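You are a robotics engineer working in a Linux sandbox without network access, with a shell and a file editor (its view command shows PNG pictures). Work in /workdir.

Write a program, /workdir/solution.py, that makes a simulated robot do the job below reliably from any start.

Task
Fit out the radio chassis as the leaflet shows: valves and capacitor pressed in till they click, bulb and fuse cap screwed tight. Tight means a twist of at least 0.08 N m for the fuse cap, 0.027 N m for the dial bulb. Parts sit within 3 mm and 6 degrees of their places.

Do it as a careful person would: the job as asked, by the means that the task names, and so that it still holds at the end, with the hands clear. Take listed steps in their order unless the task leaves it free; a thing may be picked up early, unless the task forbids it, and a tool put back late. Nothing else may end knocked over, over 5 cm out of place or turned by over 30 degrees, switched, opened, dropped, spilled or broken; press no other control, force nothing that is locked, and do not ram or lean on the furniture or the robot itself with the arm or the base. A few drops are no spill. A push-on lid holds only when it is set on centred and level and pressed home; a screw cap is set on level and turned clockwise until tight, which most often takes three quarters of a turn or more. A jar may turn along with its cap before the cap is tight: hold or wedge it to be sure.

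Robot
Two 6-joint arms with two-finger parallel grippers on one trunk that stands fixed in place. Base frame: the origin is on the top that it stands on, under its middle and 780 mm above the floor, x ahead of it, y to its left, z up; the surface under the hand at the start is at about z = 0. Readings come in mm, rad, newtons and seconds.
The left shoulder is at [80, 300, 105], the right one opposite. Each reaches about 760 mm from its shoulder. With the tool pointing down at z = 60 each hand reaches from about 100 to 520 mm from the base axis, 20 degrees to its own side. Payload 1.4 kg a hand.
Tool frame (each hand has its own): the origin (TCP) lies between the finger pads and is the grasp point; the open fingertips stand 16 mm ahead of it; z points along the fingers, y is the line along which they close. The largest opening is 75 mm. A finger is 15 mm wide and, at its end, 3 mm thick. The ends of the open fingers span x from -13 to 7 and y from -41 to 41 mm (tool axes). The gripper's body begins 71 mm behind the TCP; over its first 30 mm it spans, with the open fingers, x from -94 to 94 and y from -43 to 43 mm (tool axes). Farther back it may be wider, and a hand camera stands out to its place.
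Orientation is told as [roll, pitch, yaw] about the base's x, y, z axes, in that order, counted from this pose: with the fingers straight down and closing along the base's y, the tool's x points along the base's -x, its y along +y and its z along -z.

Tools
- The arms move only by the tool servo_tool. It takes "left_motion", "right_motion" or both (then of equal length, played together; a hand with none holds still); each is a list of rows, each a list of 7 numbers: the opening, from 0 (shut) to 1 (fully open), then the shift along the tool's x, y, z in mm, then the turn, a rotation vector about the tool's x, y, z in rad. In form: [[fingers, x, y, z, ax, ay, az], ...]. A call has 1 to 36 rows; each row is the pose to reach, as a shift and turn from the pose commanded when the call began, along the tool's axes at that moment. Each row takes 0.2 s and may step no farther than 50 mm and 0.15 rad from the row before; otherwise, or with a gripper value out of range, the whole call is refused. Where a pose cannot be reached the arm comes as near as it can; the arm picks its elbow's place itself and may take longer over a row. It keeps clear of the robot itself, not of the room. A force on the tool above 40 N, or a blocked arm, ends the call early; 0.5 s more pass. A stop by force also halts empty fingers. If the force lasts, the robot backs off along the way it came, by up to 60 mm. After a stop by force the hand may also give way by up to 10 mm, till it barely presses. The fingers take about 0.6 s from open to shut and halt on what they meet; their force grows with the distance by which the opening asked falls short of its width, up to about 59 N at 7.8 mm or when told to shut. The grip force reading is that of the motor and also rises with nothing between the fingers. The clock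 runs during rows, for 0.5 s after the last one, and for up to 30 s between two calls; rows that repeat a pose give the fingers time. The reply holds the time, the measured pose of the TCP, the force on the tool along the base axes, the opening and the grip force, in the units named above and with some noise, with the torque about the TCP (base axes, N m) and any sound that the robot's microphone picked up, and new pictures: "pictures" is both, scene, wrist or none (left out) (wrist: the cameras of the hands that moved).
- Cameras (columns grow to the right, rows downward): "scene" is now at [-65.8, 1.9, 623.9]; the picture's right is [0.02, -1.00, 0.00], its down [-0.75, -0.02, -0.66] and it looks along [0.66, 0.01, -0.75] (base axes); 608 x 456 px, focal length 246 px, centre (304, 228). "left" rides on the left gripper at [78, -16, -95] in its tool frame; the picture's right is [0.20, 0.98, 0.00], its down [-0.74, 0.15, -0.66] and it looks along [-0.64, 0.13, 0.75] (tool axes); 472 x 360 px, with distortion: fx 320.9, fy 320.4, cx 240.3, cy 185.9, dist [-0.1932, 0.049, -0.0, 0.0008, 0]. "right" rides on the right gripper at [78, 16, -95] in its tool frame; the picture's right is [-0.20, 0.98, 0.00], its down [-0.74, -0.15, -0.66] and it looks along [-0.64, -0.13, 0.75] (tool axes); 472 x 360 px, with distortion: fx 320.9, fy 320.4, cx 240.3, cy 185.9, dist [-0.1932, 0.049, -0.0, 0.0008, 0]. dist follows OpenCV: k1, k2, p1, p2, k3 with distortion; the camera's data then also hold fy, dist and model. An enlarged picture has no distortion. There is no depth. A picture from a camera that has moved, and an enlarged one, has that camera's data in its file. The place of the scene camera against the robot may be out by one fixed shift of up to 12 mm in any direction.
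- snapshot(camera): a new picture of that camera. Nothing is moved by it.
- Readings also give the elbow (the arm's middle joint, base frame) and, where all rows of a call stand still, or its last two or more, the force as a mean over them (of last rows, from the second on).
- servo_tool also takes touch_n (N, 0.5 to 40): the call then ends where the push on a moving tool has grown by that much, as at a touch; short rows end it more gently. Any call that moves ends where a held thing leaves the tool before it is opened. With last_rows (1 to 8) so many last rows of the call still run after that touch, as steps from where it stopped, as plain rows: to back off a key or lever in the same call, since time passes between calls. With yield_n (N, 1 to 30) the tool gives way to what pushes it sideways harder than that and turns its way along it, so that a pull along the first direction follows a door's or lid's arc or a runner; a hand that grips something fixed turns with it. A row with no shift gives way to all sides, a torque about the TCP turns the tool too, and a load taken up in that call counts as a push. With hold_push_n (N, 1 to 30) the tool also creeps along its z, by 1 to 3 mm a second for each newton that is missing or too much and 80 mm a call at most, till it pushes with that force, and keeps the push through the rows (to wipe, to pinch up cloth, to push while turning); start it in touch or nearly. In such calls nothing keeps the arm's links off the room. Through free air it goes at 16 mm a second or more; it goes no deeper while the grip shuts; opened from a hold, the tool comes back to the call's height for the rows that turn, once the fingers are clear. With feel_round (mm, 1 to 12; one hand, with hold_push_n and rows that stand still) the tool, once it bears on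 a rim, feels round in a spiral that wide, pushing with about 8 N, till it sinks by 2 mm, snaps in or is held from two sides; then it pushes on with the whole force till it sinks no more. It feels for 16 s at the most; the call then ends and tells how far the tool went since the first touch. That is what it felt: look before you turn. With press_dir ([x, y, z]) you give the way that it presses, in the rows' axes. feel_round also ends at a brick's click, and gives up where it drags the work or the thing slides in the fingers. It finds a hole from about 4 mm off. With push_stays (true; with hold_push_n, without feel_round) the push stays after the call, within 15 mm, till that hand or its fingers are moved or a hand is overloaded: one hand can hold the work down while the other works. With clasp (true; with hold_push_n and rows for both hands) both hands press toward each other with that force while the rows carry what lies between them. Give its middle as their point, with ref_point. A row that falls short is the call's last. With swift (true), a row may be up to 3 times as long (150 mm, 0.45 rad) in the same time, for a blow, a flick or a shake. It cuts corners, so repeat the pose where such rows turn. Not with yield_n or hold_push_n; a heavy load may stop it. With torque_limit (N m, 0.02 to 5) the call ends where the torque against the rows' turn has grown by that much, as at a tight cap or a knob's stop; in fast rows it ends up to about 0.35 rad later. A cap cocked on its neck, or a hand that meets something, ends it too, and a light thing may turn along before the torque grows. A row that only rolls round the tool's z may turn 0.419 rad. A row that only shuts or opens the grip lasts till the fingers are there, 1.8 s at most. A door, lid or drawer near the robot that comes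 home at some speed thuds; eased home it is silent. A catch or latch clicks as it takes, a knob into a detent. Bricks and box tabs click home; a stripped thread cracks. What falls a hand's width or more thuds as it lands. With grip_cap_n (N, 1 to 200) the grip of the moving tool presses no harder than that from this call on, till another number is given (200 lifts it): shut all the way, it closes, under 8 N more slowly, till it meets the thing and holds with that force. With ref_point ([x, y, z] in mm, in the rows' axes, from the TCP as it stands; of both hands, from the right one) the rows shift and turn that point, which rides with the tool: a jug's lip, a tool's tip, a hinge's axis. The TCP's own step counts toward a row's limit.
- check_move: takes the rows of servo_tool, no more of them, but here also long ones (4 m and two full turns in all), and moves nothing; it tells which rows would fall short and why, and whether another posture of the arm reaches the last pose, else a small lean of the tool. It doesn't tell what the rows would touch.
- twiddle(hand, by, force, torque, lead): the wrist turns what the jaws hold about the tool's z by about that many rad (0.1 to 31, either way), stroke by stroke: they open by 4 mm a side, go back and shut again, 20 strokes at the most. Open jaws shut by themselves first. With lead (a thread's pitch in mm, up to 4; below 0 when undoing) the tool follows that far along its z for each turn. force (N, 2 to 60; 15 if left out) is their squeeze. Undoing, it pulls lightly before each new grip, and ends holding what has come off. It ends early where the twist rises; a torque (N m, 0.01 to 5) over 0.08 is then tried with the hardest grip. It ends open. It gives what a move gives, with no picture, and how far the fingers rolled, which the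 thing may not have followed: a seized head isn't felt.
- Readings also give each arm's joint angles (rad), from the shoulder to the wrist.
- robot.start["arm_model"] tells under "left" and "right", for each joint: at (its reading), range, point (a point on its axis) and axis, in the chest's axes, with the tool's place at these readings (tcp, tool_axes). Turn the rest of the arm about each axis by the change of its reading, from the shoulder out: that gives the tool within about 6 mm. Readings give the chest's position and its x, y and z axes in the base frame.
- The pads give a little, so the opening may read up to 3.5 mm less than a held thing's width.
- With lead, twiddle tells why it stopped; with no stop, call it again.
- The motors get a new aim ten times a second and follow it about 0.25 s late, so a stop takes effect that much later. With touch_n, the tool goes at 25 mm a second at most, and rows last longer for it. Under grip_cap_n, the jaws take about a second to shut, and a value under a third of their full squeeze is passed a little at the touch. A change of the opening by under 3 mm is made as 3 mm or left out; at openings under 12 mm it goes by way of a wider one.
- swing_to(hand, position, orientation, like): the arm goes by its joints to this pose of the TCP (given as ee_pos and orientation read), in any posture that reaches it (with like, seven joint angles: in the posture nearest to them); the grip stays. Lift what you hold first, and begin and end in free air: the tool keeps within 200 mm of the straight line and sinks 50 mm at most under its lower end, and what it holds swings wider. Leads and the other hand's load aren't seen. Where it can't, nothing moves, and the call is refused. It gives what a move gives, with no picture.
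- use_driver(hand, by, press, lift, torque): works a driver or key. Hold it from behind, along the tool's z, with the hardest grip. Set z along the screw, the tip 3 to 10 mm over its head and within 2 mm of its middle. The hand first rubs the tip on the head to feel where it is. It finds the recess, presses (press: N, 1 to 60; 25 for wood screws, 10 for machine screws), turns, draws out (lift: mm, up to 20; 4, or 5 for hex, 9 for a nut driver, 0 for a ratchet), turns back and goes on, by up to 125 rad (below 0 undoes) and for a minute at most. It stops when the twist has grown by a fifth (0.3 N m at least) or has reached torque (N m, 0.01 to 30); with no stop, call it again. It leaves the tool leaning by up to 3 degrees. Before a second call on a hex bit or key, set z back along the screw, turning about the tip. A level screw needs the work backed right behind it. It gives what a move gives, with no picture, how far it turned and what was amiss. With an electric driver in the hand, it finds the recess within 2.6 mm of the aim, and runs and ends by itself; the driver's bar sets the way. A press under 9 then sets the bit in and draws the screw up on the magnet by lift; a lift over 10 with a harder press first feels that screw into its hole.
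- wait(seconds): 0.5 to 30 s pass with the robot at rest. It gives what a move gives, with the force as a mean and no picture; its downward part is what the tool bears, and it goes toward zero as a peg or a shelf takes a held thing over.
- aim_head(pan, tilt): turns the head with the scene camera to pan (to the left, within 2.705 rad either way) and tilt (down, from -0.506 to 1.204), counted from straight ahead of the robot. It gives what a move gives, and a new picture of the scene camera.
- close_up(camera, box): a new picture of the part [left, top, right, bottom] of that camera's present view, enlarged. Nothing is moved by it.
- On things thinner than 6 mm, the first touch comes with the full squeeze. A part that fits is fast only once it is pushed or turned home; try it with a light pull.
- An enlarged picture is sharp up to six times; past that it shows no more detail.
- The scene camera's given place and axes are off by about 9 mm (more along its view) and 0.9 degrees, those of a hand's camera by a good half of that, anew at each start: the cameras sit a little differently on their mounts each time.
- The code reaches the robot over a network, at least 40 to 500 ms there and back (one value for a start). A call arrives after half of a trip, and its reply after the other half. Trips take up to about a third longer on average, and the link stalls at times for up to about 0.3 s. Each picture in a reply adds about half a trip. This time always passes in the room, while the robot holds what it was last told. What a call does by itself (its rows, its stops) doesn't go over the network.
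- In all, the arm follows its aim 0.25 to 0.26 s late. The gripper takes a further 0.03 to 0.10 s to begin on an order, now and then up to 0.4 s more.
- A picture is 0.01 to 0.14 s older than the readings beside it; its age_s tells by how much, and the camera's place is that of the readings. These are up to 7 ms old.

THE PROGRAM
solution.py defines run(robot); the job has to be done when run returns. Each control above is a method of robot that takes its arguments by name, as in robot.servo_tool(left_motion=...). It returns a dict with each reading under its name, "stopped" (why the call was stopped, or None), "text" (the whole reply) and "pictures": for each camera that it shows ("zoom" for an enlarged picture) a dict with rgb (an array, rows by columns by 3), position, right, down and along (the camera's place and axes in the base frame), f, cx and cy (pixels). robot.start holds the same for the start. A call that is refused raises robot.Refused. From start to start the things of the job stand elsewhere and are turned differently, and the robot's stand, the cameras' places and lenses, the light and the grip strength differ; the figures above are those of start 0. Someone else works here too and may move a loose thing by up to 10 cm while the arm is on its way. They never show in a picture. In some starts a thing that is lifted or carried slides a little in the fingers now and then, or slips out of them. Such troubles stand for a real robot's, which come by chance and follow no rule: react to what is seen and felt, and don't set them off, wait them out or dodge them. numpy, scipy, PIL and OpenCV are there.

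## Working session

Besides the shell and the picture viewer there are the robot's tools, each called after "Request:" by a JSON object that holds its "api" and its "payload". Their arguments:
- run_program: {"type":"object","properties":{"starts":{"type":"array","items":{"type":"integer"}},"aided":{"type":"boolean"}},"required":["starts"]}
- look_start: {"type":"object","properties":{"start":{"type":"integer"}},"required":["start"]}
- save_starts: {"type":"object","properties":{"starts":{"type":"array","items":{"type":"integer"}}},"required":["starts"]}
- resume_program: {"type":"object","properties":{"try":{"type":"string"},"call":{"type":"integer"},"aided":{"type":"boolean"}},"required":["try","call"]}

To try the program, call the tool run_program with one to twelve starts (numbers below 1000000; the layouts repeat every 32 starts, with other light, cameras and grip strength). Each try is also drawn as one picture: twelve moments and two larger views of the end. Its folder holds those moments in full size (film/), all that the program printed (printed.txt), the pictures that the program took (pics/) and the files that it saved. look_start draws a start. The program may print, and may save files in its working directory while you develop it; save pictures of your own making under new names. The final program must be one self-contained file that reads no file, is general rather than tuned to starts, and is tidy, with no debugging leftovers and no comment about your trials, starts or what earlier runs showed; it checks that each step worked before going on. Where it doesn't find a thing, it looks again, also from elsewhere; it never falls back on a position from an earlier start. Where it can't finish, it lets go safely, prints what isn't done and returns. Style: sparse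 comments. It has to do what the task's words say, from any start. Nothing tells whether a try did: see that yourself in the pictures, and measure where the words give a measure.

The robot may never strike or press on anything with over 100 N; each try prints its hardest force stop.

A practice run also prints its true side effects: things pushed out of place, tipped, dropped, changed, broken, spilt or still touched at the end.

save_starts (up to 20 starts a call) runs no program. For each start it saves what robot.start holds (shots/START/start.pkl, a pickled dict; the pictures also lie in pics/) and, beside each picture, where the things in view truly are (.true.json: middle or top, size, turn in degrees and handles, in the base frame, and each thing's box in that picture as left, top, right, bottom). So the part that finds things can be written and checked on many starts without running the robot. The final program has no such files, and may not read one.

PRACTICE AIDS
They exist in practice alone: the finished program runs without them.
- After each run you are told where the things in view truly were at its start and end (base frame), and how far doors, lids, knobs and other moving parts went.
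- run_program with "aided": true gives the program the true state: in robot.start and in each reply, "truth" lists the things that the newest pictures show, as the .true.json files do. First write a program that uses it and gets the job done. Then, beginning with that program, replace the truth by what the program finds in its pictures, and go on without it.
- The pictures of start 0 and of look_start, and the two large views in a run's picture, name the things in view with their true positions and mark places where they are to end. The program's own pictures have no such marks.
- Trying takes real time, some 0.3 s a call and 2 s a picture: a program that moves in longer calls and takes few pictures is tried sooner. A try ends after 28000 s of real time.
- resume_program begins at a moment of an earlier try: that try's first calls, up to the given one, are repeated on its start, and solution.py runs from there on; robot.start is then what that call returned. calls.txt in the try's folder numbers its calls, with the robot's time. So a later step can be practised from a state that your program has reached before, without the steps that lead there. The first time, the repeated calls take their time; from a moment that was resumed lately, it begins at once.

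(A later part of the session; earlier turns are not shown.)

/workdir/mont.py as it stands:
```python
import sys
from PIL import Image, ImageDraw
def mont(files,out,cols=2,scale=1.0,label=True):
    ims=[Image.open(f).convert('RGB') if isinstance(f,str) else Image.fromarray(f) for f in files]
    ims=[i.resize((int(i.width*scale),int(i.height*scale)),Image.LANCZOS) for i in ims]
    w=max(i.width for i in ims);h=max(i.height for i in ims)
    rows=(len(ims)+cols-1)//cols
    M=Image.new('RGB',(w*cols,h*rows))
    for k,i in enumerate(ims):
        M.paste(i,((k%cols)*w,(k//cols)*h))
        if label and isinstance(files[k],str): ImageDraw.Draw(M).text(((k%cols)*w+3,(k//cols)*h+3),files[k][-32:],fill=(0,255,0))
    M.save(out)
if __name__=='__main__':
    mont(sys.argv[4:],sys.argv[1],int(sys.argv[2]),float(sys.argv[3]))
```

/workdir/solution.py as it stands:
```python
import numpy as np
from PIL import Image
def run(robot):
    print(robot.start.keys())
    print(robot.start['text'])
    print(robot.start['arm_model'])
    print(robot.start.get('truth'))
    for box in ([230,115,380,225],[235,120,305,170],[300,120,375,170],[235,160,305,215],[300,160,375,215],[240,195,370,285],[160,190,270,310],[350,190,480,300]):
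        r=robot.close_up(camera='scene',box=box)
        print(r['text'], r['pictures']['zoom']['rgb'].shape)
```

View /workdir/tmp/a.png

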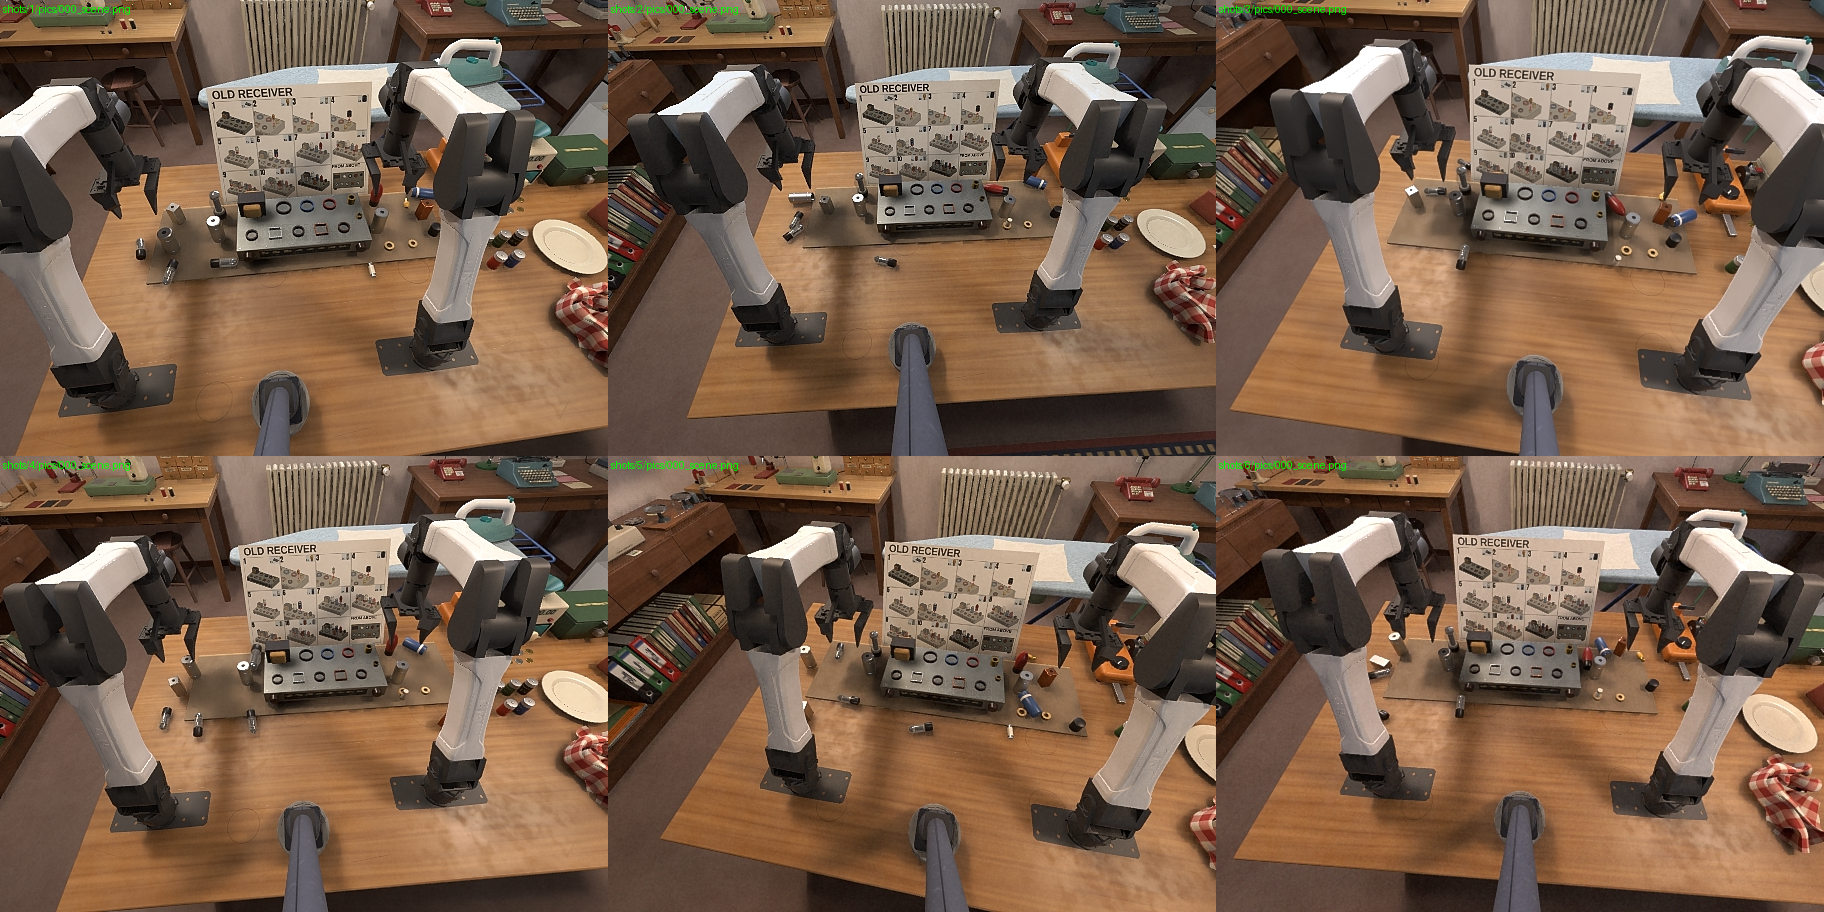

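View /workdir/tmp/b.png

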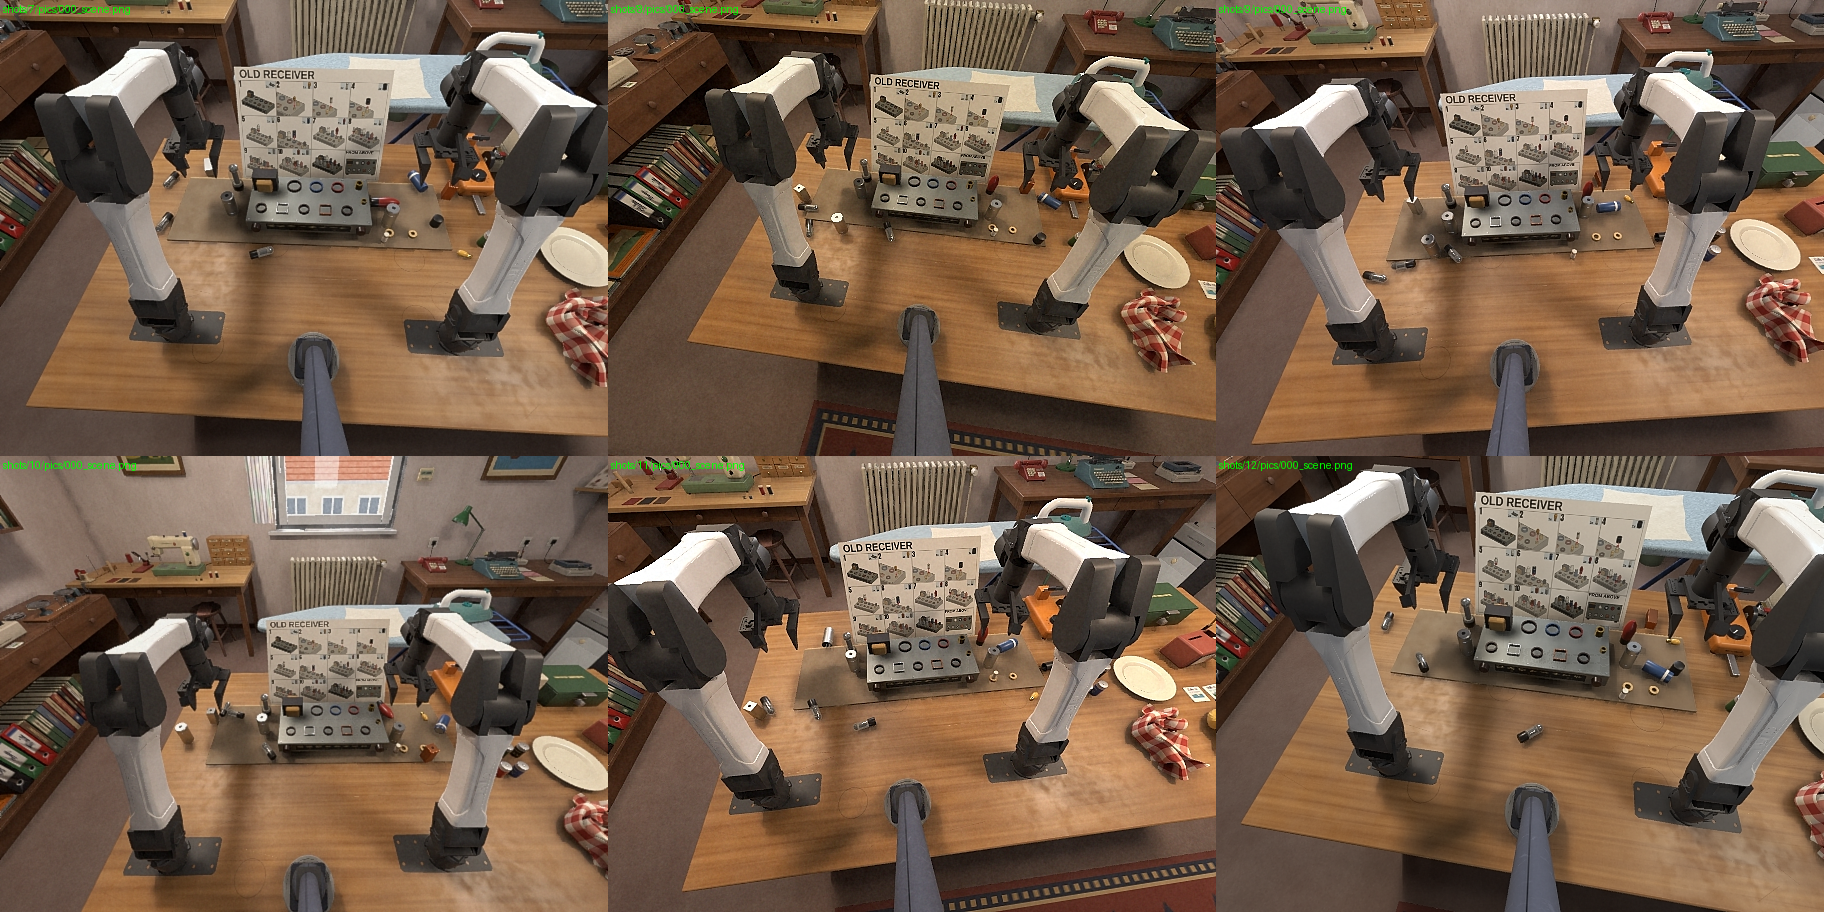

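```bash
cd /workdir; python3 - <<'E'
import json,pickle,collections
A=collections.defaultdict(list)
for s in range(16):
    d={}
    for c in ('scene','left','right'):
        t=json.load(open(f'shots/{s}/pics/000_{c}.true.json'))['things']
        for o in t: d[(o['name'],tuple(o.get('centre',[])))]=o
    cy=[o['centre'][1] for o in d.values() if o['name']=='radio chassis'][0]
    for k,o in sorted(d.items()): A[k[0]].append((s,int(o['centre'][0]),int(o['centre'][1]),int(o['centre'][2]),o.get('yaw'),o.get('tilt'),int(cy)))
    st=pickle.load(open(f'shots/{s}/start.pkl','rb'))
    p=st['pictures']['scene']
    print(s,cy,p['position'],p['f'],st['head pan, tilt'],st['left_ee_pos'],st['right_ee_pos'],st['chest position'],st['pictures']['left']['f'],st['pictures']['right']['f'],st['pictures']['left'].get('dist'))
for k,v in A.items():
    print(k,len(v))
    print('  ',' '.join('%d:(%d,%d,%d y%s t%s)'%x[:6] for x in v).replace('.0',''))
E
```

```text
0 20.0 [-65.8   1.9 623.9] 246.1 [0.021, 0.855] [398.8, 297.2, 120.3] [397.6, -297.8, 130.9] [0.0, 0.1, 105.1] 320.9 320.9 [-0.1932  0.049  -0.      0.0008  0.    ]
1 -80.0 [-71. -10. 618.] 291.0 [-0.112, 0.918] [399.1, 297.1, 123.3] [398.7, -297.9, 131.3] [0.1, -0.1, 105.0] 320.9 320.9 [-0.1932  0.049  -0.      0.0008  0.    ]
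2 -80.0 [-75.1  -2.8 612.9] 246.3 [-0.033, 0.976] [398.4, 297.1, 132.3] [398.3, -297.9, 131.2] [-0.1, 0.1, 105.0] 320.9 320.9 [-0.1932  0.049  -0.      0.0008  0.    ]
3 20.0 [-73.9  10.5 614.8] 287.7 [0.122, 0.955] [398.8, 297.2, 131.4] [398.2, -298.0, 131.0] [-0.0, -0.1, 105.1] 320.9 320.9 [-0.1932  0.049  -0.      0.0008  0.    ]
4 -80.0 [-71.8  -7.  616.7] 261.0 [-0.079, 0.932] [399.6, 297.3, 118.4] [399.7, -297.5, 130.9] [0.1, 0.0, 105.0] 320.9 320.9 [-0.1932  0.049  -0.      0.0008  0.    ]
5 20.0 [-72.6  14.  616.8] 258.4 [0.159, 0.932] [398.9, 297.8, 121.5] [399.5, -297.6, 130.4] [-0.1, 0.1, 105.1] 320.9 320.9 [-0.1932  0.049  -0.      0.0008  0.    ]
6 20.0 [-73.7   5.5 614.5] 249.9 [0.065, 0.958] [399.3, 297.5, 125.3] [399.4, -297.7, 130.7] [0.0, 0.1, 104.8] 320.9 320.9 [-0.1932  0.049  -0.      0.0008  0.    ]
7 20.0 [-76.1   5.  612. ] 265.5 [0.059, 0.988] [398.3, 297.2, 136.3] [398.7, -297.7, 131.0] [0.1, -0.0, 105.1] 320.9 320.9 [-0.1932  0.049  -0.      0.0008  0.    ]
8 20.0 [-77.7   9.9 610.7] 230.0 [0.12, 1.002] [397.6, 297.4, 132.1] [397.5, -297.5, 131.4] [-0.1, -0.0, 105.1] 320.9 320.9 [-0.1932  0.049  -0.      0.0008  0.    ]
9 -30.0 [-72.   -4.4 616.2] 244.6 [-0.049, 0.939] [399.0, 297.7, 126.6] [398.5, -297.3, 130.7] [0.0, 0.1, 104.9] 320.9 320.9 [-0.1932  0.049  -0.      0.0008  0.    ]
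10 -80.0 [-59.1  -0.8 633.8] 228.9 [-0.007, 0.752] [399.4, 297.0, 120.3] [398.5, -297.4, 131.2] [0.1, 0.0, 105.2] 320.9 320.9 [-0.1932  0.049  -0.      0.0008  0.    ]
11 -80.0 [-75.7  -9.2 612.6] 235.2 [-0.108, 0.979] [396.5, 297.1, 138.2] [397.7, -297.8, 130.0] [-0.2, -0.2, 104.9] 320.9 320.9 [-0.1932  0.049  -0.      0.0008  0.    ]
12 20.0 [-76.7  12.4 612.1] 288.4 [0.148, 0.986] [396.6, 297.5, 133.0] [398.1, -297.8, 130.9] [0.0, -0.1, 104.9] 320.9 320.9 [-0.1932  0.049  -0.      0.0008  0.    ]
13 70.0 [-82.6  13.9 606.8] 229.8 [0.176, 1.051] [398.3, 297.1, 131.7] [398.8, -297.5, 131.0] [-0.2, -0.1, 105.0] 320.9 320.9 [-0.1932  0.049  -0.      0.0008  0.    ]
14 -80.0 [-75.2 -11.7 613.5] 270.2 [-0.138, 0.969] [397.8, 297.1, 131.9] [399.0, -297.6, 130.9] [0.0, -0.0, 104.8] 320.9 320.9 [-0.1932  0.049  -0.      0.0008  0.    ]
15 -80.0 [-86.6  -8.1 602.6] 245.0 [-0.11, 1.105] [399.5, 296.9, 115.2] [400.0, -297.8, 130.7] [0.1, 0.1, 105.1] 320.9 320.9 [-0.1932  0.049  -0.      0.0008  0.    ]
blue capacitor 15
   0:(397,-426,15 y45 t90) 1:(478,-443,24 y167 t90) 2:(477,-430,24 y148 t90) 3:(425,-344,24 y-149 t90) 4:(475,-376,24 y134 t90) 5:(339,-215,24 y116 t90) 6:(490,-230,24 y104 t90) 7:(499,-303,24 y108 t90) 8:(449,-392,15 y-36 t90) 9:(416,-304,24 y5 t90) 10:(399,-448,24 y47 t90) 11:(432,-376,24 y21 t90) 12:(366,-267,24 y-30 t90) 13:(427,-319,21 y-126 t102) 15:(456,-446,24 y75 t90)
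copper coil 13
   0:(283,-234,37 y-113 t0) 1:(405,-413,37 y5 t0) 3:(422,-288,37 y-19 t0) 4:(218,-377,28 y-49 t0) 5:(427,-266,37 y-159 t0) 6:(486,-282,37 y143 t0) 7:(462,-386,28 y78 t0) 8:(485,-313,37 y-175 t0) 9:(556,-318,13 y-178 t90) 10:(286,-353,37 y-163 t0) 12:(559,-274,13 y-103 t90) 13:(221,-154,13 y54 t90) 14:(504,-383,37 y-5 t0)
dial bulb 13
   0:(416,-210,17 y121 t90) 1:(451,-387,17 y72 t90) 3:(504,-310,17 y61 t90) 5:(529,-241,8 y-99 t90) 6:(468,-346,17 y111 t90) 7:(262,-382,8 y-113 t90) 9:(450,-381,17 y123 t90) 10:(437,-405,17 y96 t90) 11:(242,-397,8 y126 t90) 12:(477,-322,17 y79 t90) 13:(274,-231,17 y-79 t90) 14:(236,-383,8 y-172 t90) 15:(346,-339,17 y22 t90)
fuse cap 13
   0:(375,-305,24 y109 t0) 1:(347,-426,24 y-86 t0) 2:(351,-453,24 y106 t0) 3:(352,-309,24 y-168 t0) 5:(295,-326,24 y35 t0) 6:(356,-350,24 y42 t0) 7:(353,-325,24 y3 t0) 8:(290,-330,24 y-78 t0) 9:(306,-434,13 y-178 t89) 11:(342,-485,13 y-172 t89) 12:(383,-316,24 y-100 t0) 13:(333,-334,15 y-166 t0) 14:(387,-434,24 y150 t0)
fuse cartridge 16
   0:(276,-110,27 y-15 t0) 1:(255,-236,6 y-90 t90) 2:(315,-295,27 y-90 t0) 3:(276,-166,27 y-63 t0) 4:(297,-289,27 y116 t0) 5:(257,-165,6 y-89 t90) 6:(315,-195,27 y-90 t0) 7:(292,-178,27 y-6 t0) 8:(291,-196,27 y-75 t0) 9:(260,-169,18 y-18 t0) 10:(308,-270,27 y-72 t0) 11:(315,-295,27 y-90 t0) 12:(285,-180,27 y-154 t0) 13:(322,-124,27 y-39 t0) 14:(315,-295,27 y-90 t0) 15:(315,-295,27 y-90 t0)
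large valve 16
   0:(465,235,55 y-90 t0) 1:(465,135,55 y-90 t0) 2:(465,135,55 y-90 t0) 3:(465,235,55 y-90 t0) 4:(463,115,28 y-77 t87) 5:(465,235,55 y-90 t0) 6:(465,235,55 y-90 t0) 7:(465,235,55 y-90 t0) 8:(465,235,55 y-90 t0) 9:(465,185,55 y-90 t0) 10:(465,135,55 y-90 t0) 11:(465,135,55 y-90 t0) 12:(465,235,55 y-90 t0) 13:(465,285,55 y-90 t0) 14:(465,135,55 y-90 t0) 15:(465,135,55 y-90 t0)
number wheel 8
   0:(505,-470,52 yNone tNone) 2:(505,-570,52 yNone tNone) 3:(505,-470,52 yNone tNone) 7:(505,-470,52 yNone tNone) 8:(505,-470,52 yNone tNone) 9:(505,-520,52 yNone tNone) 12:(505,-470,52 yNone tNone) 13:(505,-420,52 yNone tNone)
radio chassis 16
   0:(384,20,59 y-90 t0) 1:(384,-80,59 y-90 t0) 2:(384,-80,59 y-90 t0) 3:(384,20,59 y-90 t0) 4:(384,-80,59 y-90 t0) 5:(384,20,59 y-90 t0) 6:(384,20,59 y-90 t0) 7:(384,20,59 y-90 t0) 8:(384,20,59 y-90 t0) 9:(384,-30,59 y-90 t0) 10:(384,-80,59 y-90 t0) 11:(384,-80,59 y-90 t0) 12:(384,20,59 y-90 t0) 13:(384,70,59 y-90 t0) 14:(384,-80,59 y-90 t0) 15:(384,-80,59 y-90 t0)
rechargeable battery 10
   0:(300,-440,25 y-71 t0) 3:(300,-440,25 y-71 t0) 4:(300,-540,25 y-71 t0) 5:(300,-440,25 y-71 t0) 6:(300,-440,25 y-71 t0) 7:(300,-440,25 y-71 t0) 8:(300,-440,25 y-71 t0) 12:(300,-440,25 y-71 t0) 13:(300,-390,25 y-71 t0) 15:(300,-540,25 y-71 t0)
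red valve 16
   0:(465,-195,49 y-90 t0) 1:(465,-295,49 y-90 t0) 2:(452,-291,25 y-39 t87) 3:(451,-177,24 y100 t87) 4:(465,-295,49 y-90 t0) 5:(465,-195,49 y-90 t0) 6:(447,-178,24 y105 t87) 7:(412,-194,24 y160 t87) 8:(465,-195,49 y-90 t0) 9:(465,-245,49 y-90 t0) 10:(460,-277,24 y93 t87) 11:(465,-295,49 y-90 t0) 12:(465,-195,49 y-90 t0) 13:(465,-145,49 y-90 t0) 14:(465,-295,49 y-90 t0) 15:(465,-295,49 y-90 t0)
screening can 45
   0:(236,249,16 y-88 t90) 0:(359,-183,44 y-180 t0) 0:(390,235,44 y-90 t0) 1:(366,245,44 y-157 t0) 1:(375,-279,44 y-108 t0) 1:(390,135,44 y-90 t0) 2:(362,-298,44 y-42 t0) 2:(390,135,44 y-90 t0) 2:(455,330,17 y-1 t90) 3:(368,-199,44 y169 t0) 3:(390,235,44 y-90 t0) 4:(360,-290,44 y10 t0) 4:(390,135,44 y-90 t0) 4:(426,291,44 y-146 t0) 5:(390,-195,44 y-90 t0) 5:(390,235,44 y-90 t0) 5:(393,428,35 y-179 t0) 6:(390,-195,44 y-90 t0) 6:(390,235,44 y-90 t0) 6:(439,392,44 y41 t0) 7:(350,-195,44 y105 t0) 7:(374,237,44 y145 t0) 8:(254,266,35 y-127 t0) 8:(360,-191,44 y92 t0) 8:(390,235,44 y-90 t0) 9:(292,212,44 y168 t0) 9:(366,171,44 y151 t0) 9:(402,-228,44 y-117 t0) 10:(352,-278,44 y149 t0) 10:(365,379,35 y-99 t0) 10:(390,135,44 y-90 t0) 11:(370,-296,44 y-140 t0) 11:(402,124,44 y84 t0) 11:(541,217,16 y88 t90) 12:(369,217,44 y-105 t0) 12:(390,-195,44 y-90 t0) 13:(379,366,44 y179 t0) 13:(390,-145,44 y-90 t0) 13:(390,271,44 y106 t0) 14:(252,178,35 y-22 t0) 14:(390,-295,44 y-90 t0) 14:(390,135,44 y-90 t0) 15:(390,135,44 y-90 t0) 15:(405,-292,44 y28 t0) 15:(428,228,44 y-102 t0)
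small valve 47
   0:(259,99,11 y172 t91) 0:(469,380,20 y-137 t91) 0:(496,314,20 y17 t91) 1:(291,241,20 y86 t91) 1:(307,116,20 y-6 t91) 1:(377,328,11 y16 t91) 2:(220,62,11 y-20 t91) 2:(327,328,11 y-172 t91) 2:(368,332,11 y76 t91) 3:(254,193,16 y-139 t80) 3:(448,319,20 y10 t91) 3:(574,262,11 y-28 t91) 4:(253,115,15 y-172 t103) 4:(257,252,16 y142 t79) 4:(281,344,11 y-180 t91) 5:(229,61,11 y-159 t91) 5:(278,267,20 y1 t91) 5:(444,351,20 y103 t91) 6:(228,388,11 y65 t91) 6:(258,174,16 y142 t79) 6:(352,432,11 y-158 t91) 7:(246,136,11 y-159 t91) 7:(327,420,11 y72 t91) 7:(487,452,11 y72 t91) 8:(238,365,11 y-160 t91) 8:(258,118,15 y155 t104) 8:(311,390,19 y4 t90) 9:(226,356,11 y-105 t91) 9:(257,293,11 y-174 t91) 9:(279,157,20 y-61 t92) 10:(311,113,20 y-48 t91) 10:(455,242,20 y-16 t91) 10:(479,283,20 y75 t91) 11:(207,96,11 y15 t91) 11:(262,231,16 y162 t107) 11:(293,365,11 y133 t91) 12:(165,22,11 y39 t91) 12:(311,322,20 y36 t91) 12:(436,468,11 y102 t91) 13:(249,339,15 y142 t101) 13:(258,182,16 y151 t105) 14:(258,39,16 y-148 t79) 14:(318,373,11 y93 t91) 14:(319,182,20 y116 t91) 15:(299,127,20 y150 t91) 15:(383,330,11 y114 t91) 15:(486,182,20 y-51 t91)
radio board 7
   1:(390,-80,9 y-90 t0) 2:(390,-80,9 y-90 t0) 4:(390,-80,9 y-90 t0) 10:(390,-80,9 y-90 t0) 11:(390,-80,9 y-90 t0) 14:(390,-80,9 y-90 t0) 15:(390,-80,9 y-90 t0)
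silver coil 14
   1:(458,245,37 y-120 t0) 2:(402,236,37 y-13 t0) 3:(405,357,37 y137 t0) 4:(372,324,28 y115 t0) 5:(220,364,28 y94 t0) 6:(390,441,13 y-20 t90) 7:(548,345,13 y-134 t90) 8:(357,426,28 y-115 t0) 9:(447,289,37 y161 t0) 10:(440,313,28 y0 t0) 11:(271,386,28 y153 t0) 13:(557,388,13 y97 t90) 14:(551,287,13 y-78 t90) 15:(238,369,28 y151 t0)
radio leaflet 6
   2:(605,-80,133 y-90 t0) 4:(605,-80,133 y-90 t0) 10:(605,-80,133 y-90 t0) 11:(605,-80,133 y-90 t0) 14:(605,-80,133 y-90 t0) 15:(605,-80,133 y-90 t0)
label embosser 1
   12:(527,-478,43 y-90 t0)
```

```bash
cd /workdir; mkdir -p src
cat > src/kin.py <<'E'
import numpy as np
from scipy.spatial.transform import Rotation as Rot

DOWN = np.diag([-1.0, 1.0, -1.0])
JOINTS = [0, 1, 3, 4, 5, 6]


def unit(v):
    v = np.asarray(v, float)
    return v / max(np.linalg.norm(v), 1e-12)


def skew(v):
    return np.array([[0, -v[2], v[1]], [v[2], 0, -v[0]], [-v[1], v[0], 0]], float)


def rot(v):
    return Rot.from_rotvec(v).as_matrix()


def rotvec(R):
    return Rot.from_matrix(R).as_rotvec()


def pose(R, p):
    T = np.eye(4)
    T[:3, :3], T[:3, 3] = R, p
    return T


def inv(T):
    return pose(T[:3, :3].T, -T[:3, :3].T @ T[:3, 3])


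def apply(T, P):
    return np.asarray(P, float) @ T[:3, :3].T + T[:3, 3]


def read_pose(r, hand):
    return pose(Rot.from_euler('xyz', r[hand + '_orientation']).as_matrix() @ DOWN, r[hand + '_ee_pos'])


class Chain:
    def __init__(self, start, hand):
        m = start['arm_model'][hand]
        chest = np.array(start['chest position'], float)
        self.at = np.array(m['at'])[JOINTS]
        self.lo, self.hi = np.array(m['range'])[JOINTS].T
        self.point = np.array(m['point'])[JOINTS] + chest
        self.axis = np.array([unit(a) for a in np.array(m['axis'])[JOINTS]])
        self.K = np.array([skew(a) for a in self.axis])
        self.K2 = self.K @ self.K
        self.home = pose(Rot.from_matrix(np.array(m['tool_axes']).T).as_matrix(), np.array(m['tcp']) + chest)

    def frames(self, q):
        d = np.asarray(q) - self.at
        Rs = np.eye(3) + np.sin(d)[:, None, None] * self.K + (1 - np.cos(d))[:, None, None] * self.K2
        R, t = np.eye(3), np.zeros(3)
        pts, axes = np.empty((6, 3)), np.empty((6, 3))
        for i in range(6):
            pts[i], axes[i] = R @ self.point[i] + t, R @ self.axis[i]
            R = R @ Rs[i]
            t = pts[i] - R @ self.point[i]
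        return pose(R, t) @ self.home, pts, axes

    def fk(self, q):
        return self.frames(q)[0]

    def ik(self, T, q):
        q = np.array(q, float)
        for _ in range(40):
            F, pts, axes = self.frames(q)
            e = np.r_[T[:3, 3] - F[:3, 3], 200 * rotvec(T[:3, :3] @ F[:3, :3].T)]
            if np.abs(e).max() < 0.02:
                return q
            J = np.vstack([np.cross(axes, F[:3, 3] - pts).T, 200 * axes.T])
            dq = np.linalg.solve(J.T @ J + 20 * np.eye(6), J.T @ e)
            q = q + dq * min(1, 0.5 / np.abs(dq).max())
        return None
E
python3 - <<'E'
import sys,pickle;sys.path.insert(0,'src')
from kin import *
st=pickle.load(open('shots/0/start.pkl','rb'))
np.set_printoptions(precision=2,suppress=True,linewidth=200)
for h in ('left','right'):
    c=Chain(st,h)
    print(c.home, read_pose(st,h))
    F,p,a=c.frames([0,0,np.pi/2,0,np.pi/2,0]);print(F,p,a)
c=Chain(st,'left')
print('j4 for vertical tool; rows z, cols r')
rs=range(100,640,40);print('    ',' '.join('%5d'%r for r in rs))
for z in (15,40,80,120,160,200,240,280):
    o=[]
    for r in rs:
        q=c.ik(pose(DOWN,[60+r,300,z]),c.at)
        o.append('  -- ' if q is None else '%5.2f'%q[3] if np.all((q>c.lo)&(q<c.hi)|(np.arange(6)==3)) else ' lim ')
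    print('%4d'%z,' '.join(o))
E
```

```text
[[ -1.    -0.     0.01 398.8 ]
 [ -0.     1.    -0.   297.4 ]
 [ -0.01  -0.    -1.   120.4 ]
 [  0.     0.     0.     1.  ]] [[ -1.    -0.     0.01 398.8 ]
 [ -0.     1.    -0.   297.2 ]
 [ -0.    -0.    -1.   120.3 ]
 [  0.     0.     0.     1.  ]]
[[ -0.    -0.     1.   565.33]
 [ -0.     1.     0.   300.14]
 [ -1.    -0.    -0.   385.12]
 [  0.     0.     0.     1.  ]] [[ 60.   300.1   64.2 ]
 [ 80.   300.09 105.1 ]
 [ 80.03 300.11 369.17]
 [324.99 300.1  429.15]
 [399.02 300.08 468.61]
 [434.29 300.07 429.2 ]] [[ 0.  0. -1.]
 [-0.  1.  0.]
 [-0.  1. -0.]
 [-0.  1. -0.]
 [ 0.  0.  1.]
 [-1. -0.  0.]]
[[  -1.      0.      0.    397.6 ]
 [   0.      1.      0.01 -297.6 ]
 [  -0.      0.01   -1.    131.2 ]
 [   0.      0.      0.      1.  ]] [[  -1.     0.     0.   397.6]
 [   0.     1.     0.  -297.8]
 [  -0.     0.    -1.   130.9]
 [   0.     0.     0.     1. ]]
[[  -0.     -0.      1.    565.26]
 [   0.      1.      0.   -299.85]
 [  -1.      0.     -0.    385.14]
 [   0.      0.      0.      1.  ]] [[  60.   -299.9    64.2 ]
 [  80.   -299.87  105.1 ]
 [  80.   -299.87  369.09]
 [ 324.98 -299.84  429.06]
 [ 399.   -299.88  468.63]
 [ 434.28 -299.92  429.11]] [[ 0.  0.  1.]
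 [-0.  1.  0.]
 [-0.  1. -0.]
 [-0.  1.  0.]
 [-0. -0. -1.]
 [ 1.  0. -0.]]
j4 for vertical tool; rows z, cols r
       100   140   180   220   260   300   340   380   420   460   500   540   580   620
  15  0.97  0.90  0.87  0.87  0.89  0.93  1.00  1.09  1.21  1.44   --    --    --    -- 
  40  1.09  1.02  0.98  0.97  0.99  1.03  1.09  1.18  1.31  1.60   --    --    --    -- 
  80  1.27  1.19  1.15  1.14  1.15  1.18  1.24  1.33  1.48   --    --    --    --    -- 
 120  1.42  1.36  1.31  1.30  1.30  1.34  1.40  1.50  1.72   --    --    --    --    -- 
 160  1.57  1.51  1.47  1.45  1.46  1.50  1.57  1.71   --    --    --    --    --    -- 
 200  1.72  1.66  1.63  1.62  1.63  1.68  1.78   --    --    --    --    --    --    -- 
 240  1.86  1.82  1.79  1.79  1.82  1.90   --    --    --    --    --    --    --    -- 
 280  2.02  1.99  1.97  1.99  2.07   --    --    --    --    --    --    --    --    -- 
```

```bash
cd /workdir; cat > src/dev.py <<'E'

import pickle as _pk, time as _tm, os as _os
class Spy:
    """development only: logs every call"""
    def __init__(self, robot):
        self._r = robot; self.Refused = robot.Refused; self.start = robot.start
        self.log = [('start', {}, self._slim(robot.start), '')]; self.note = ''
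    def _slim(self, r):
        d = {k: v for k, v in r.items() if k != 'pictures'}
        d['pictures'] = {c: {k: v for k, v in p.items() if k != 'rgb'} for c, p in (r.get('pictures') or {}).items()}
        return d
    def __getattr__(self, name):
        f = getattr(self._r, name)
        def g(**kw):
            r = f(**kw)
            self.log.append((name, kw, self._slim(r), self.note))
            return r
        return g
    def save(self):
        _pk.dump(self.log, open('log.pkl', 'wb'))
E
cat > exp1.py <<'E'
def heading(az, tilt, roll=0.0):
    return rot([0,0,az]) @ rot([0,-tilt,0]) @ DOWN @ rot([0,0,roll])
class Arm:
    def __init__(s, robot, hand):
        s.robot, s.hand = robot, hand; s.chain = Chain(robot.start, hand); s.r = robot.start; s.grip = 1.0
    @property
    def T(s): return read_pose(s.r, s.hand)
    def go(s, T, step=30, **kw):
        D = inv(s.T) @ T; v = rotvec(D[:3,:3]); p = D[:3,3]
        n = int(max(np.linalg.norm(p)/step, np.linalg.norm(v)/0.12)) + 1
        rows = [[s.grip, *(p*k/n), *(v*k/n)] for k in range(1, n+1)]
        s.r = s.robot.servo_tool(**{s.hand+'_motion': [[float(x) for x in r] for r in rows]}, **kw)
        D = inv(T) @ s.T
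        print(s.hand, n, 't', s.r['time_s'], 'err', (s.T[:3,3]-T[:3,3]).round(1), np.degrees(rotvec(D[:3,:3])).round(2), s.r[s.hand+'_contact_force'], s.r['stopped'])
def run(robot):
    robot = Spy(robot)
    print(_os.getcwd(), _os.listdir('.'))
    L, R = Arm(robot,'left'), Arm(robot,'right')
    t0=_tm.time()
    L.go(pose(heading(0,0.4),[380,300,220])); print(L.r['text'])
    R.go(pose(heading(0,0.4),[380,-300,220]))
    T = pose(heading(-0.7,0.3),[330,100,190])
    for i in range(5): L.go(T)
    print('wall',_tm.time()-t0); t0=_tm.time()
    r=robot.snapshot(camera='left'); print(r['text'], r.keys())
    print('wall',_tm.time()-t0); t0=_tm.time()
    robot.close_up(camera='left',box=[0,0,472,360])
    robot.close_up(camera='left',box=[118,0,354,180])
    print('wall',_tm.time()-t0); t0=_tm.time()
    robot.snapshot(camera='scene')
    T = pose(heading(0.9,0.9),[270,-150,200])
    for i in range(3): R.go(T)
    robot.snapshot(camera='right')
    robot.close_up(camera='scene',box=[150,80,400,270])
    L.go(pose(heading(0,0.5),[250,60,200]))
    L.go(pose(heading(0,0.5),[250,60,200]))
    robot.snapshot(camera='right')
    robot.snapshot(camera='left')
    robot.close_up(camera='scene',box=[150,120,400,310])
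    R.go(pose(heading(1.4,1.0),[230,-150,170]))
    robot.snapshot(camera='right')
    L.grip=0
    L.go(pose(heading(0,0.5),[250,60,200]))
    robot.snapshot(camera='left')
    robot.snapshot(camera='right')
    print(robot.check_move(left_motion=[[0,0,0,500,0,0,0]])['text'])
    robot.save()
E
cat src/kin.py src/dev.py exp1.py > solution.py
```

```text
(no output)
```

Request:
{"api": "run_program", "payload": {"starts": [0], "aided": true}}

```text
start 0: the program ran to its end; ended at 22 s after 27 calls; force stops 0; side effects: none; picture: runs/003_start0/film.png
truly, at the start (base frame, mm): radio chassis middle [384.0, 20.0, 59.0], turned -90.0 degrees; screening can middle [390.0, 235.0, 44.0], turned -90.0 degrees; screening can middle [236.0, 249.0, 16.0], turned -88.0 degrees; screening can middle [359.0, -183.0, 44.0], turned -180.0 degrees; copper coil middle [283.0, -234.0, 37.0], turned -113.0 degrees; fuse cartridge middle [276.0, -110.0, 27.0], turned -15.0 degrees; small valve middle [259.0, 99.0, 11.0], turned 172.0 degrees; small valve middle [469.0, 380.0, 20.0], turned -137.0 degrees; small valve middle [496.0, 314.0, 20.0], turned 17.0 degrees; large valve middle [465.0, 235.0, 55.0], turned -90.0 degrees; red valve middle [465.0, -195.0, 49.0], turned -90.0 degrees; blue capacitor middle [397.0, -426.0, 15.0], turned 45.0 degrees; fuse cap middle [375.0, -305.0, 24.0], turned 109.0 degrees; dial bulb middle [416.0, -210.0, 17.0], turned 121.0 degrees; rechargeable battery middle [300.0, -440.0, 25.0], turned -71.0 degrees; number wheel middle [505.0, -470.0, 52.0], turned to 0.0 degrees (shut 0.0, open 270.0)
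truly, at the end (base frame, mm): radio chassis middle [384.0, 20.0, 59.0], turned -90.0 degrees; screening can middle [390.0, 235.0, 44.0], turned -90.0 degrees; screening can middle [236.0, 249.0, 16.0], turned -88.0 degrees; screening can middle [359.0, -183.0, 44.0], turned -180.0 degrees; silver coil middle [228.0, 437.0, 13.0], turned -37.0 degrees; copper coil middle [283.0, -234.0, 37.0], turned -113.0 degrees; fuse cartridge middle [276.0, -110.0, 27.0], turned -15.0 degrees; small valve middle [259.0, 99.0, 11.0], turned 172.0 degrees; small valve middle [469.0, 380.0, 20.0], turned -137.0 degrees; small valve middle [496.0, 314.0, 20.0], turned 17.0 degrees; large valve middle [465.0, 235.0, 55.0], turned -90.0 degrees; red valve middle [465.0, -195.0, 49.0], turned -90.0 degrees; radio board middle [390.0, 20.0, 9.0], turned -90.0 degrees; battery middle [240.0, -440.0, 25.0], turned -48.0 degrees; rechargeable battery middle [300.0, -440.0, 25.0], turned -71.0 degrees; battery middle [240.0, -485.0, 25.0], turned 161.0 degrees
truly, parts that move: number wheel turns from 0 (shut) to 270 (open) degrees: 0 at the start, 0 to 0 on the way, 0 at the end
/workdir/runs/003_start0 ['.link', 'solution.py', 'printed.txt', 'pics']
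left 4 t 1.6 err [-0.9 -0.5 -0.4] [-0.07  0.11 -0.16] [5.4, 1.0, 3.7] None
time_s: 1.6
left_ee_pos: [379.1, 299.5, 219.6]
left_orientation: [0.0, -0.398, 0.003]
left_contact_force: [5.4, 1.0, 3.7]
left_torque: [0.02, 0.09, 0.05]
left_opening: 75.0
left_gripper_force: 0.0
left_joint angles: [0.002, 0.04, 0.0, 1.407, 1.297, 1.573, 0.005]
left_elbow: [90.9, 299.8, 369.1]
right_ee_pos: [397.5, -297.7, 131.0]
right_orientation: [0.005, 0.0, -0.002]
right_contact_force: [-0.3, -0.8, -0.1]
right_torque: [0.02, -0.01, 0.0]
right_opening: 75.0
right_gripper_force: 0.0
right_joint angles: [0.003, 0.433, 0.0, 1.272, 1.436, 1.566, 0.005]
right_elbow: [190.8, -299.1, 345.0]
left joints allow a turn about the tool's z of: [2.094, -2.094]
chest position: [0.0, 0.1, 105.1]
chest axes: [[1.0, 0.0, 0.0], [0.0, 1.0, 0.0], [0.0, 0.0, 1.0]]
head pan, tilt: [0.021, 0.855]
right 4 t 3.1 err [-1.   0.7 -0.4] [0.01 0.52 0.16] [3.8, -0.3, 3.2] None
left 7 t 5.2 err [0.2 0.2 0.3] [-0.2  -0.29 -0.27] [-4.3, 3.8, -4.6] None
left 1 t 6.1 err [ 0.1 -0.2 -0.3] [0.03 0.11 0.11] [-4.2, 3.5, -4.0] None
left 1 t 6.9 err [ 0.2  0.1 -0.3] [0.08 0.17 0.27] [-0.6, 1.0, -1.3] None
left 1 t 7.8 err [-0.2  0.1  0. ] [-0.03  0.17  0.27] [-0.3, -0.3, -3.1] None
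left 1 t 8.7 err [-0.1  0.6 -0.5] [ 0.02  0.11 -0.11] [3.4, -2.4, 2.4] None
wall 6.1970744132995605
taken dict_keys(['stopped', 'text', 'taken', 'truth', 'pictures'])
wall 0.5558583736419678
wall 0.8985528945922852
right 9 t 12.1 err [ 0.7 -2.5 -0.9] [0.04 0.06 0.04] [1.0, -0.2, 2.4] None
right 1 t 13.0 err [-0.9  1.3 -0.1] [-0.11 -0.06 -0.5 ] [1.8, -1.8, 2.8] None
right 1 t 13.8 err [ 0.4 -0.2 -0.2] [ 0.23 -0.11  0.  ] [-1.4, 1.5, 0.0] None
left 7 t 16.4 err [ 0.3 -1.1  0.1] [ 0.57 -0.23  0.1 ] [0.9, -2.6, 2.3] None
left 1 t 17.3 err [-0.5  0.5  1.1] [ 0.03 -0.06  0.05] [1.0, -2.7, 3.2] None
right 5 t 19.9 err [1.7 0.1 1.2] [ 0.39 -0.23 -0.15] [-0.1, -0.1, -1.9] None
left 1 t 21.5 err [-0.2  0.2 -0.3] [-0.25  0.11 -0.45] [0.6, -2.7, 1.9] None
every row is in reach
```

```bash
cd /workdir; d=$(ls -d runs/* | tail -1); cat $d/printed.txt; ls $d $d/pics
```

```text
/workdir/runs/003_start0 ['.link', 'solution.py', 'printed.txt', 'pics']
left 4 t 1.6 err [-0.9 -0.5 -0.4] [-0.07  0.11 -0.16] [5.4, 1.0, 3.7] None
time_s: 1.6
left_ee_pos: [379.1, 299.5, 219.6]
left_orientation: [0.0, -0.398, 0.003]
left_contact_force: [5.4, 1.0, 3.7]
left_torque: [0.02, 0.09, 0.05]
left_opening: 75.0
left_gripper_force: 0.0
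left_joint angles: [0.002, 0.04, 0.0, 1.407, 1.297, 1.573, 0.005]
left_elbow: [90.9, 299.8, 369.1]
right_ee_pos: [397.5, -297.7, 131.0]
right_orientation: [0.005, 0.0, -0.002]
right_contact_force: [-0.3, -0.8, -0.1]
right_torque: [0.02, -0.01, 0.0]
right_opening: 75.0
right_gripper_force: 0.0
right_joint angles: [0.003, 0.433, 0.0, 1.272, 1.436, 1.566, 0.005]
right_elbow: [190.8, -299.1, 345.0]
left joints allow a turn about the tool's z of: [2.094, -2.094]
chest position: [0.0, 0.1, 105.1]
chest axes: [[1.0, 0.0, 0.0], [0.0, 1.0, 0.0], [0.0, 0.0, 1.0]]
head pan, tilt: [0.021, 0.855]
right 4 t 3.1 err [-1.   0.7 -0.4] [0.01 0.52 0.16] [3.8, -0.3, 3.2] None
left 7 t 5.2 err [0.2 0.2 0.3] [-0.2  -0.29 -0.27] [-4.3, 3.8, -4.6] None
left 1 t 6.1 err [ 0.1 -0.2 -0.3] [0.03 0.11 0.11] [-4.2, 3.5, -4.0] None
left 1 t 6.9 err [ 0.2  0.1 -0.3] [0.08 0.17 0.27] [-0.6, 1.0, -1.3] None
left 1 t 7.8 err [-0.2  0.1  0. ] [-0.03  0.17  0.27] [-0.3, -0.3, -3.1] None
left 1 t 8.7 err [-0.1  0.6 -0.5] [ 0.02  0.11 -0.11] [3.4, -2.4, 2.4] None
wall 6.1970744132995605
taken dict_keys(['stopped', 'text', 'taken', 'truth', 'pictures'])
wall 0.5558583736419678
wall 0.8985528945922852
right 9 t 12.1 err [ 0.7 -2.5 -0.9] [0.04 0.06 0.04] [1.0, -0.2, 2.4] None
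right 1 t 13.0 err [-0.9  1.3 -0.1] [-0.11 -0.06 -0.5 ] [1.8, -1.8, 2.8] None
right 1 t 13.8 err [ 0.4 -0.2 -0.2] [ 0.23 -0.11  0.  ] [-1.4, 1.5, 0.0] None
left 7 t 16.4 err [ 0.3 -1.1  0.1] [ 0.57 -0.23  0.1 ] [0.9, -2.6, 2.3] None
left 1 t 17.3 err [-0.5  0.5  1.1] [ 0.03 -0.06  0.05] [1.0, -2.7, 3.2] None
right 5 t 19.9 err [1.7 0.1 1.2] [ 0.39 -0.23 -0.15] [-0.1, -0.1, -1.9] None
left 1 t 21.5 err [-0.2  0.2 -0.3] [-0.25  0.11 -0.45] [0.6, -2.7, 1.9] None
every row is in reach
runs/003_start0:
calls.txt
film
film.png
log.pkl
pics
printed.txt
solution.py

runs/003_start0/pics:
000_left.json
000_left.png
000_right.json
000_right.png
000_scene.json
000_scene.png
009_left.json
009_left.png
010_zoom.json
010_zoom.png
011_zoom.json
011_zoom.png
012_scene.json
012_scene.png
016_right.json
016_right.png
017_zoom.json
017_zoom.png
021_right.json
021_right.png
022_left.json
022_left.png
023_zoom.json
023_zoom.png
025_right.json
025_right.png
028_left.json
028_left.png
029_right.json
029_right.png
```

```bash
cd /workdir; p=runs/003_start0/pics; python3 mont.py tmp/a.png 3 1.0 $p/009_left.png $p/010_zoom.png $p/011_zoom.png $p/012_scene.png $p/017_zoom.png $p/023_zoom.png; python3 mont.py tmp/b.png 3 1.25 $p/016_right.png $p/021_right.png $p/022_left.png $p/025_right.png $p/028_left.png $p/029_right.png; cat $p/010_zoom.json; cat $p/011_zoom.json; cat $p/009_left.json
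```

```text
{"position": [241.0, 154.2, 256.7], "right": [0.4808, 0.8746, -0.0629], "down": [0.4926, -0.2101, 0.8445], "along": [0.7254, -0.437, -0.5318], "f": 264.6, "cx": 241.7, "cy": 184.9, "age_s": 0.05}{"position": [241.0, 154.2, 256.7], "right": [0.4808, 0.8746, -0.0629], "down": [0.4926, -0.2101, 0.8445], "along": [0.7254, -0.437, -0.5318], "f": 571.8, "cx": 245.4, "cy": 367.6, "age_s": 0.047}{"position": [241.0, 154.2, 256.7], "right": [0.4808, 0.8746, -0.0629], "down": [0.4926, -0.2101, 0.8445], "along": [0.7254, -0.4371, -0.5317], "f": 320.9, "cx": 240.3, "cy": 185.9, "fy": 320.4, "dist": [-0.1932, 0.049, -0.0, 0.0008, 0], "model": "radial", "age_s": 0.044}
```

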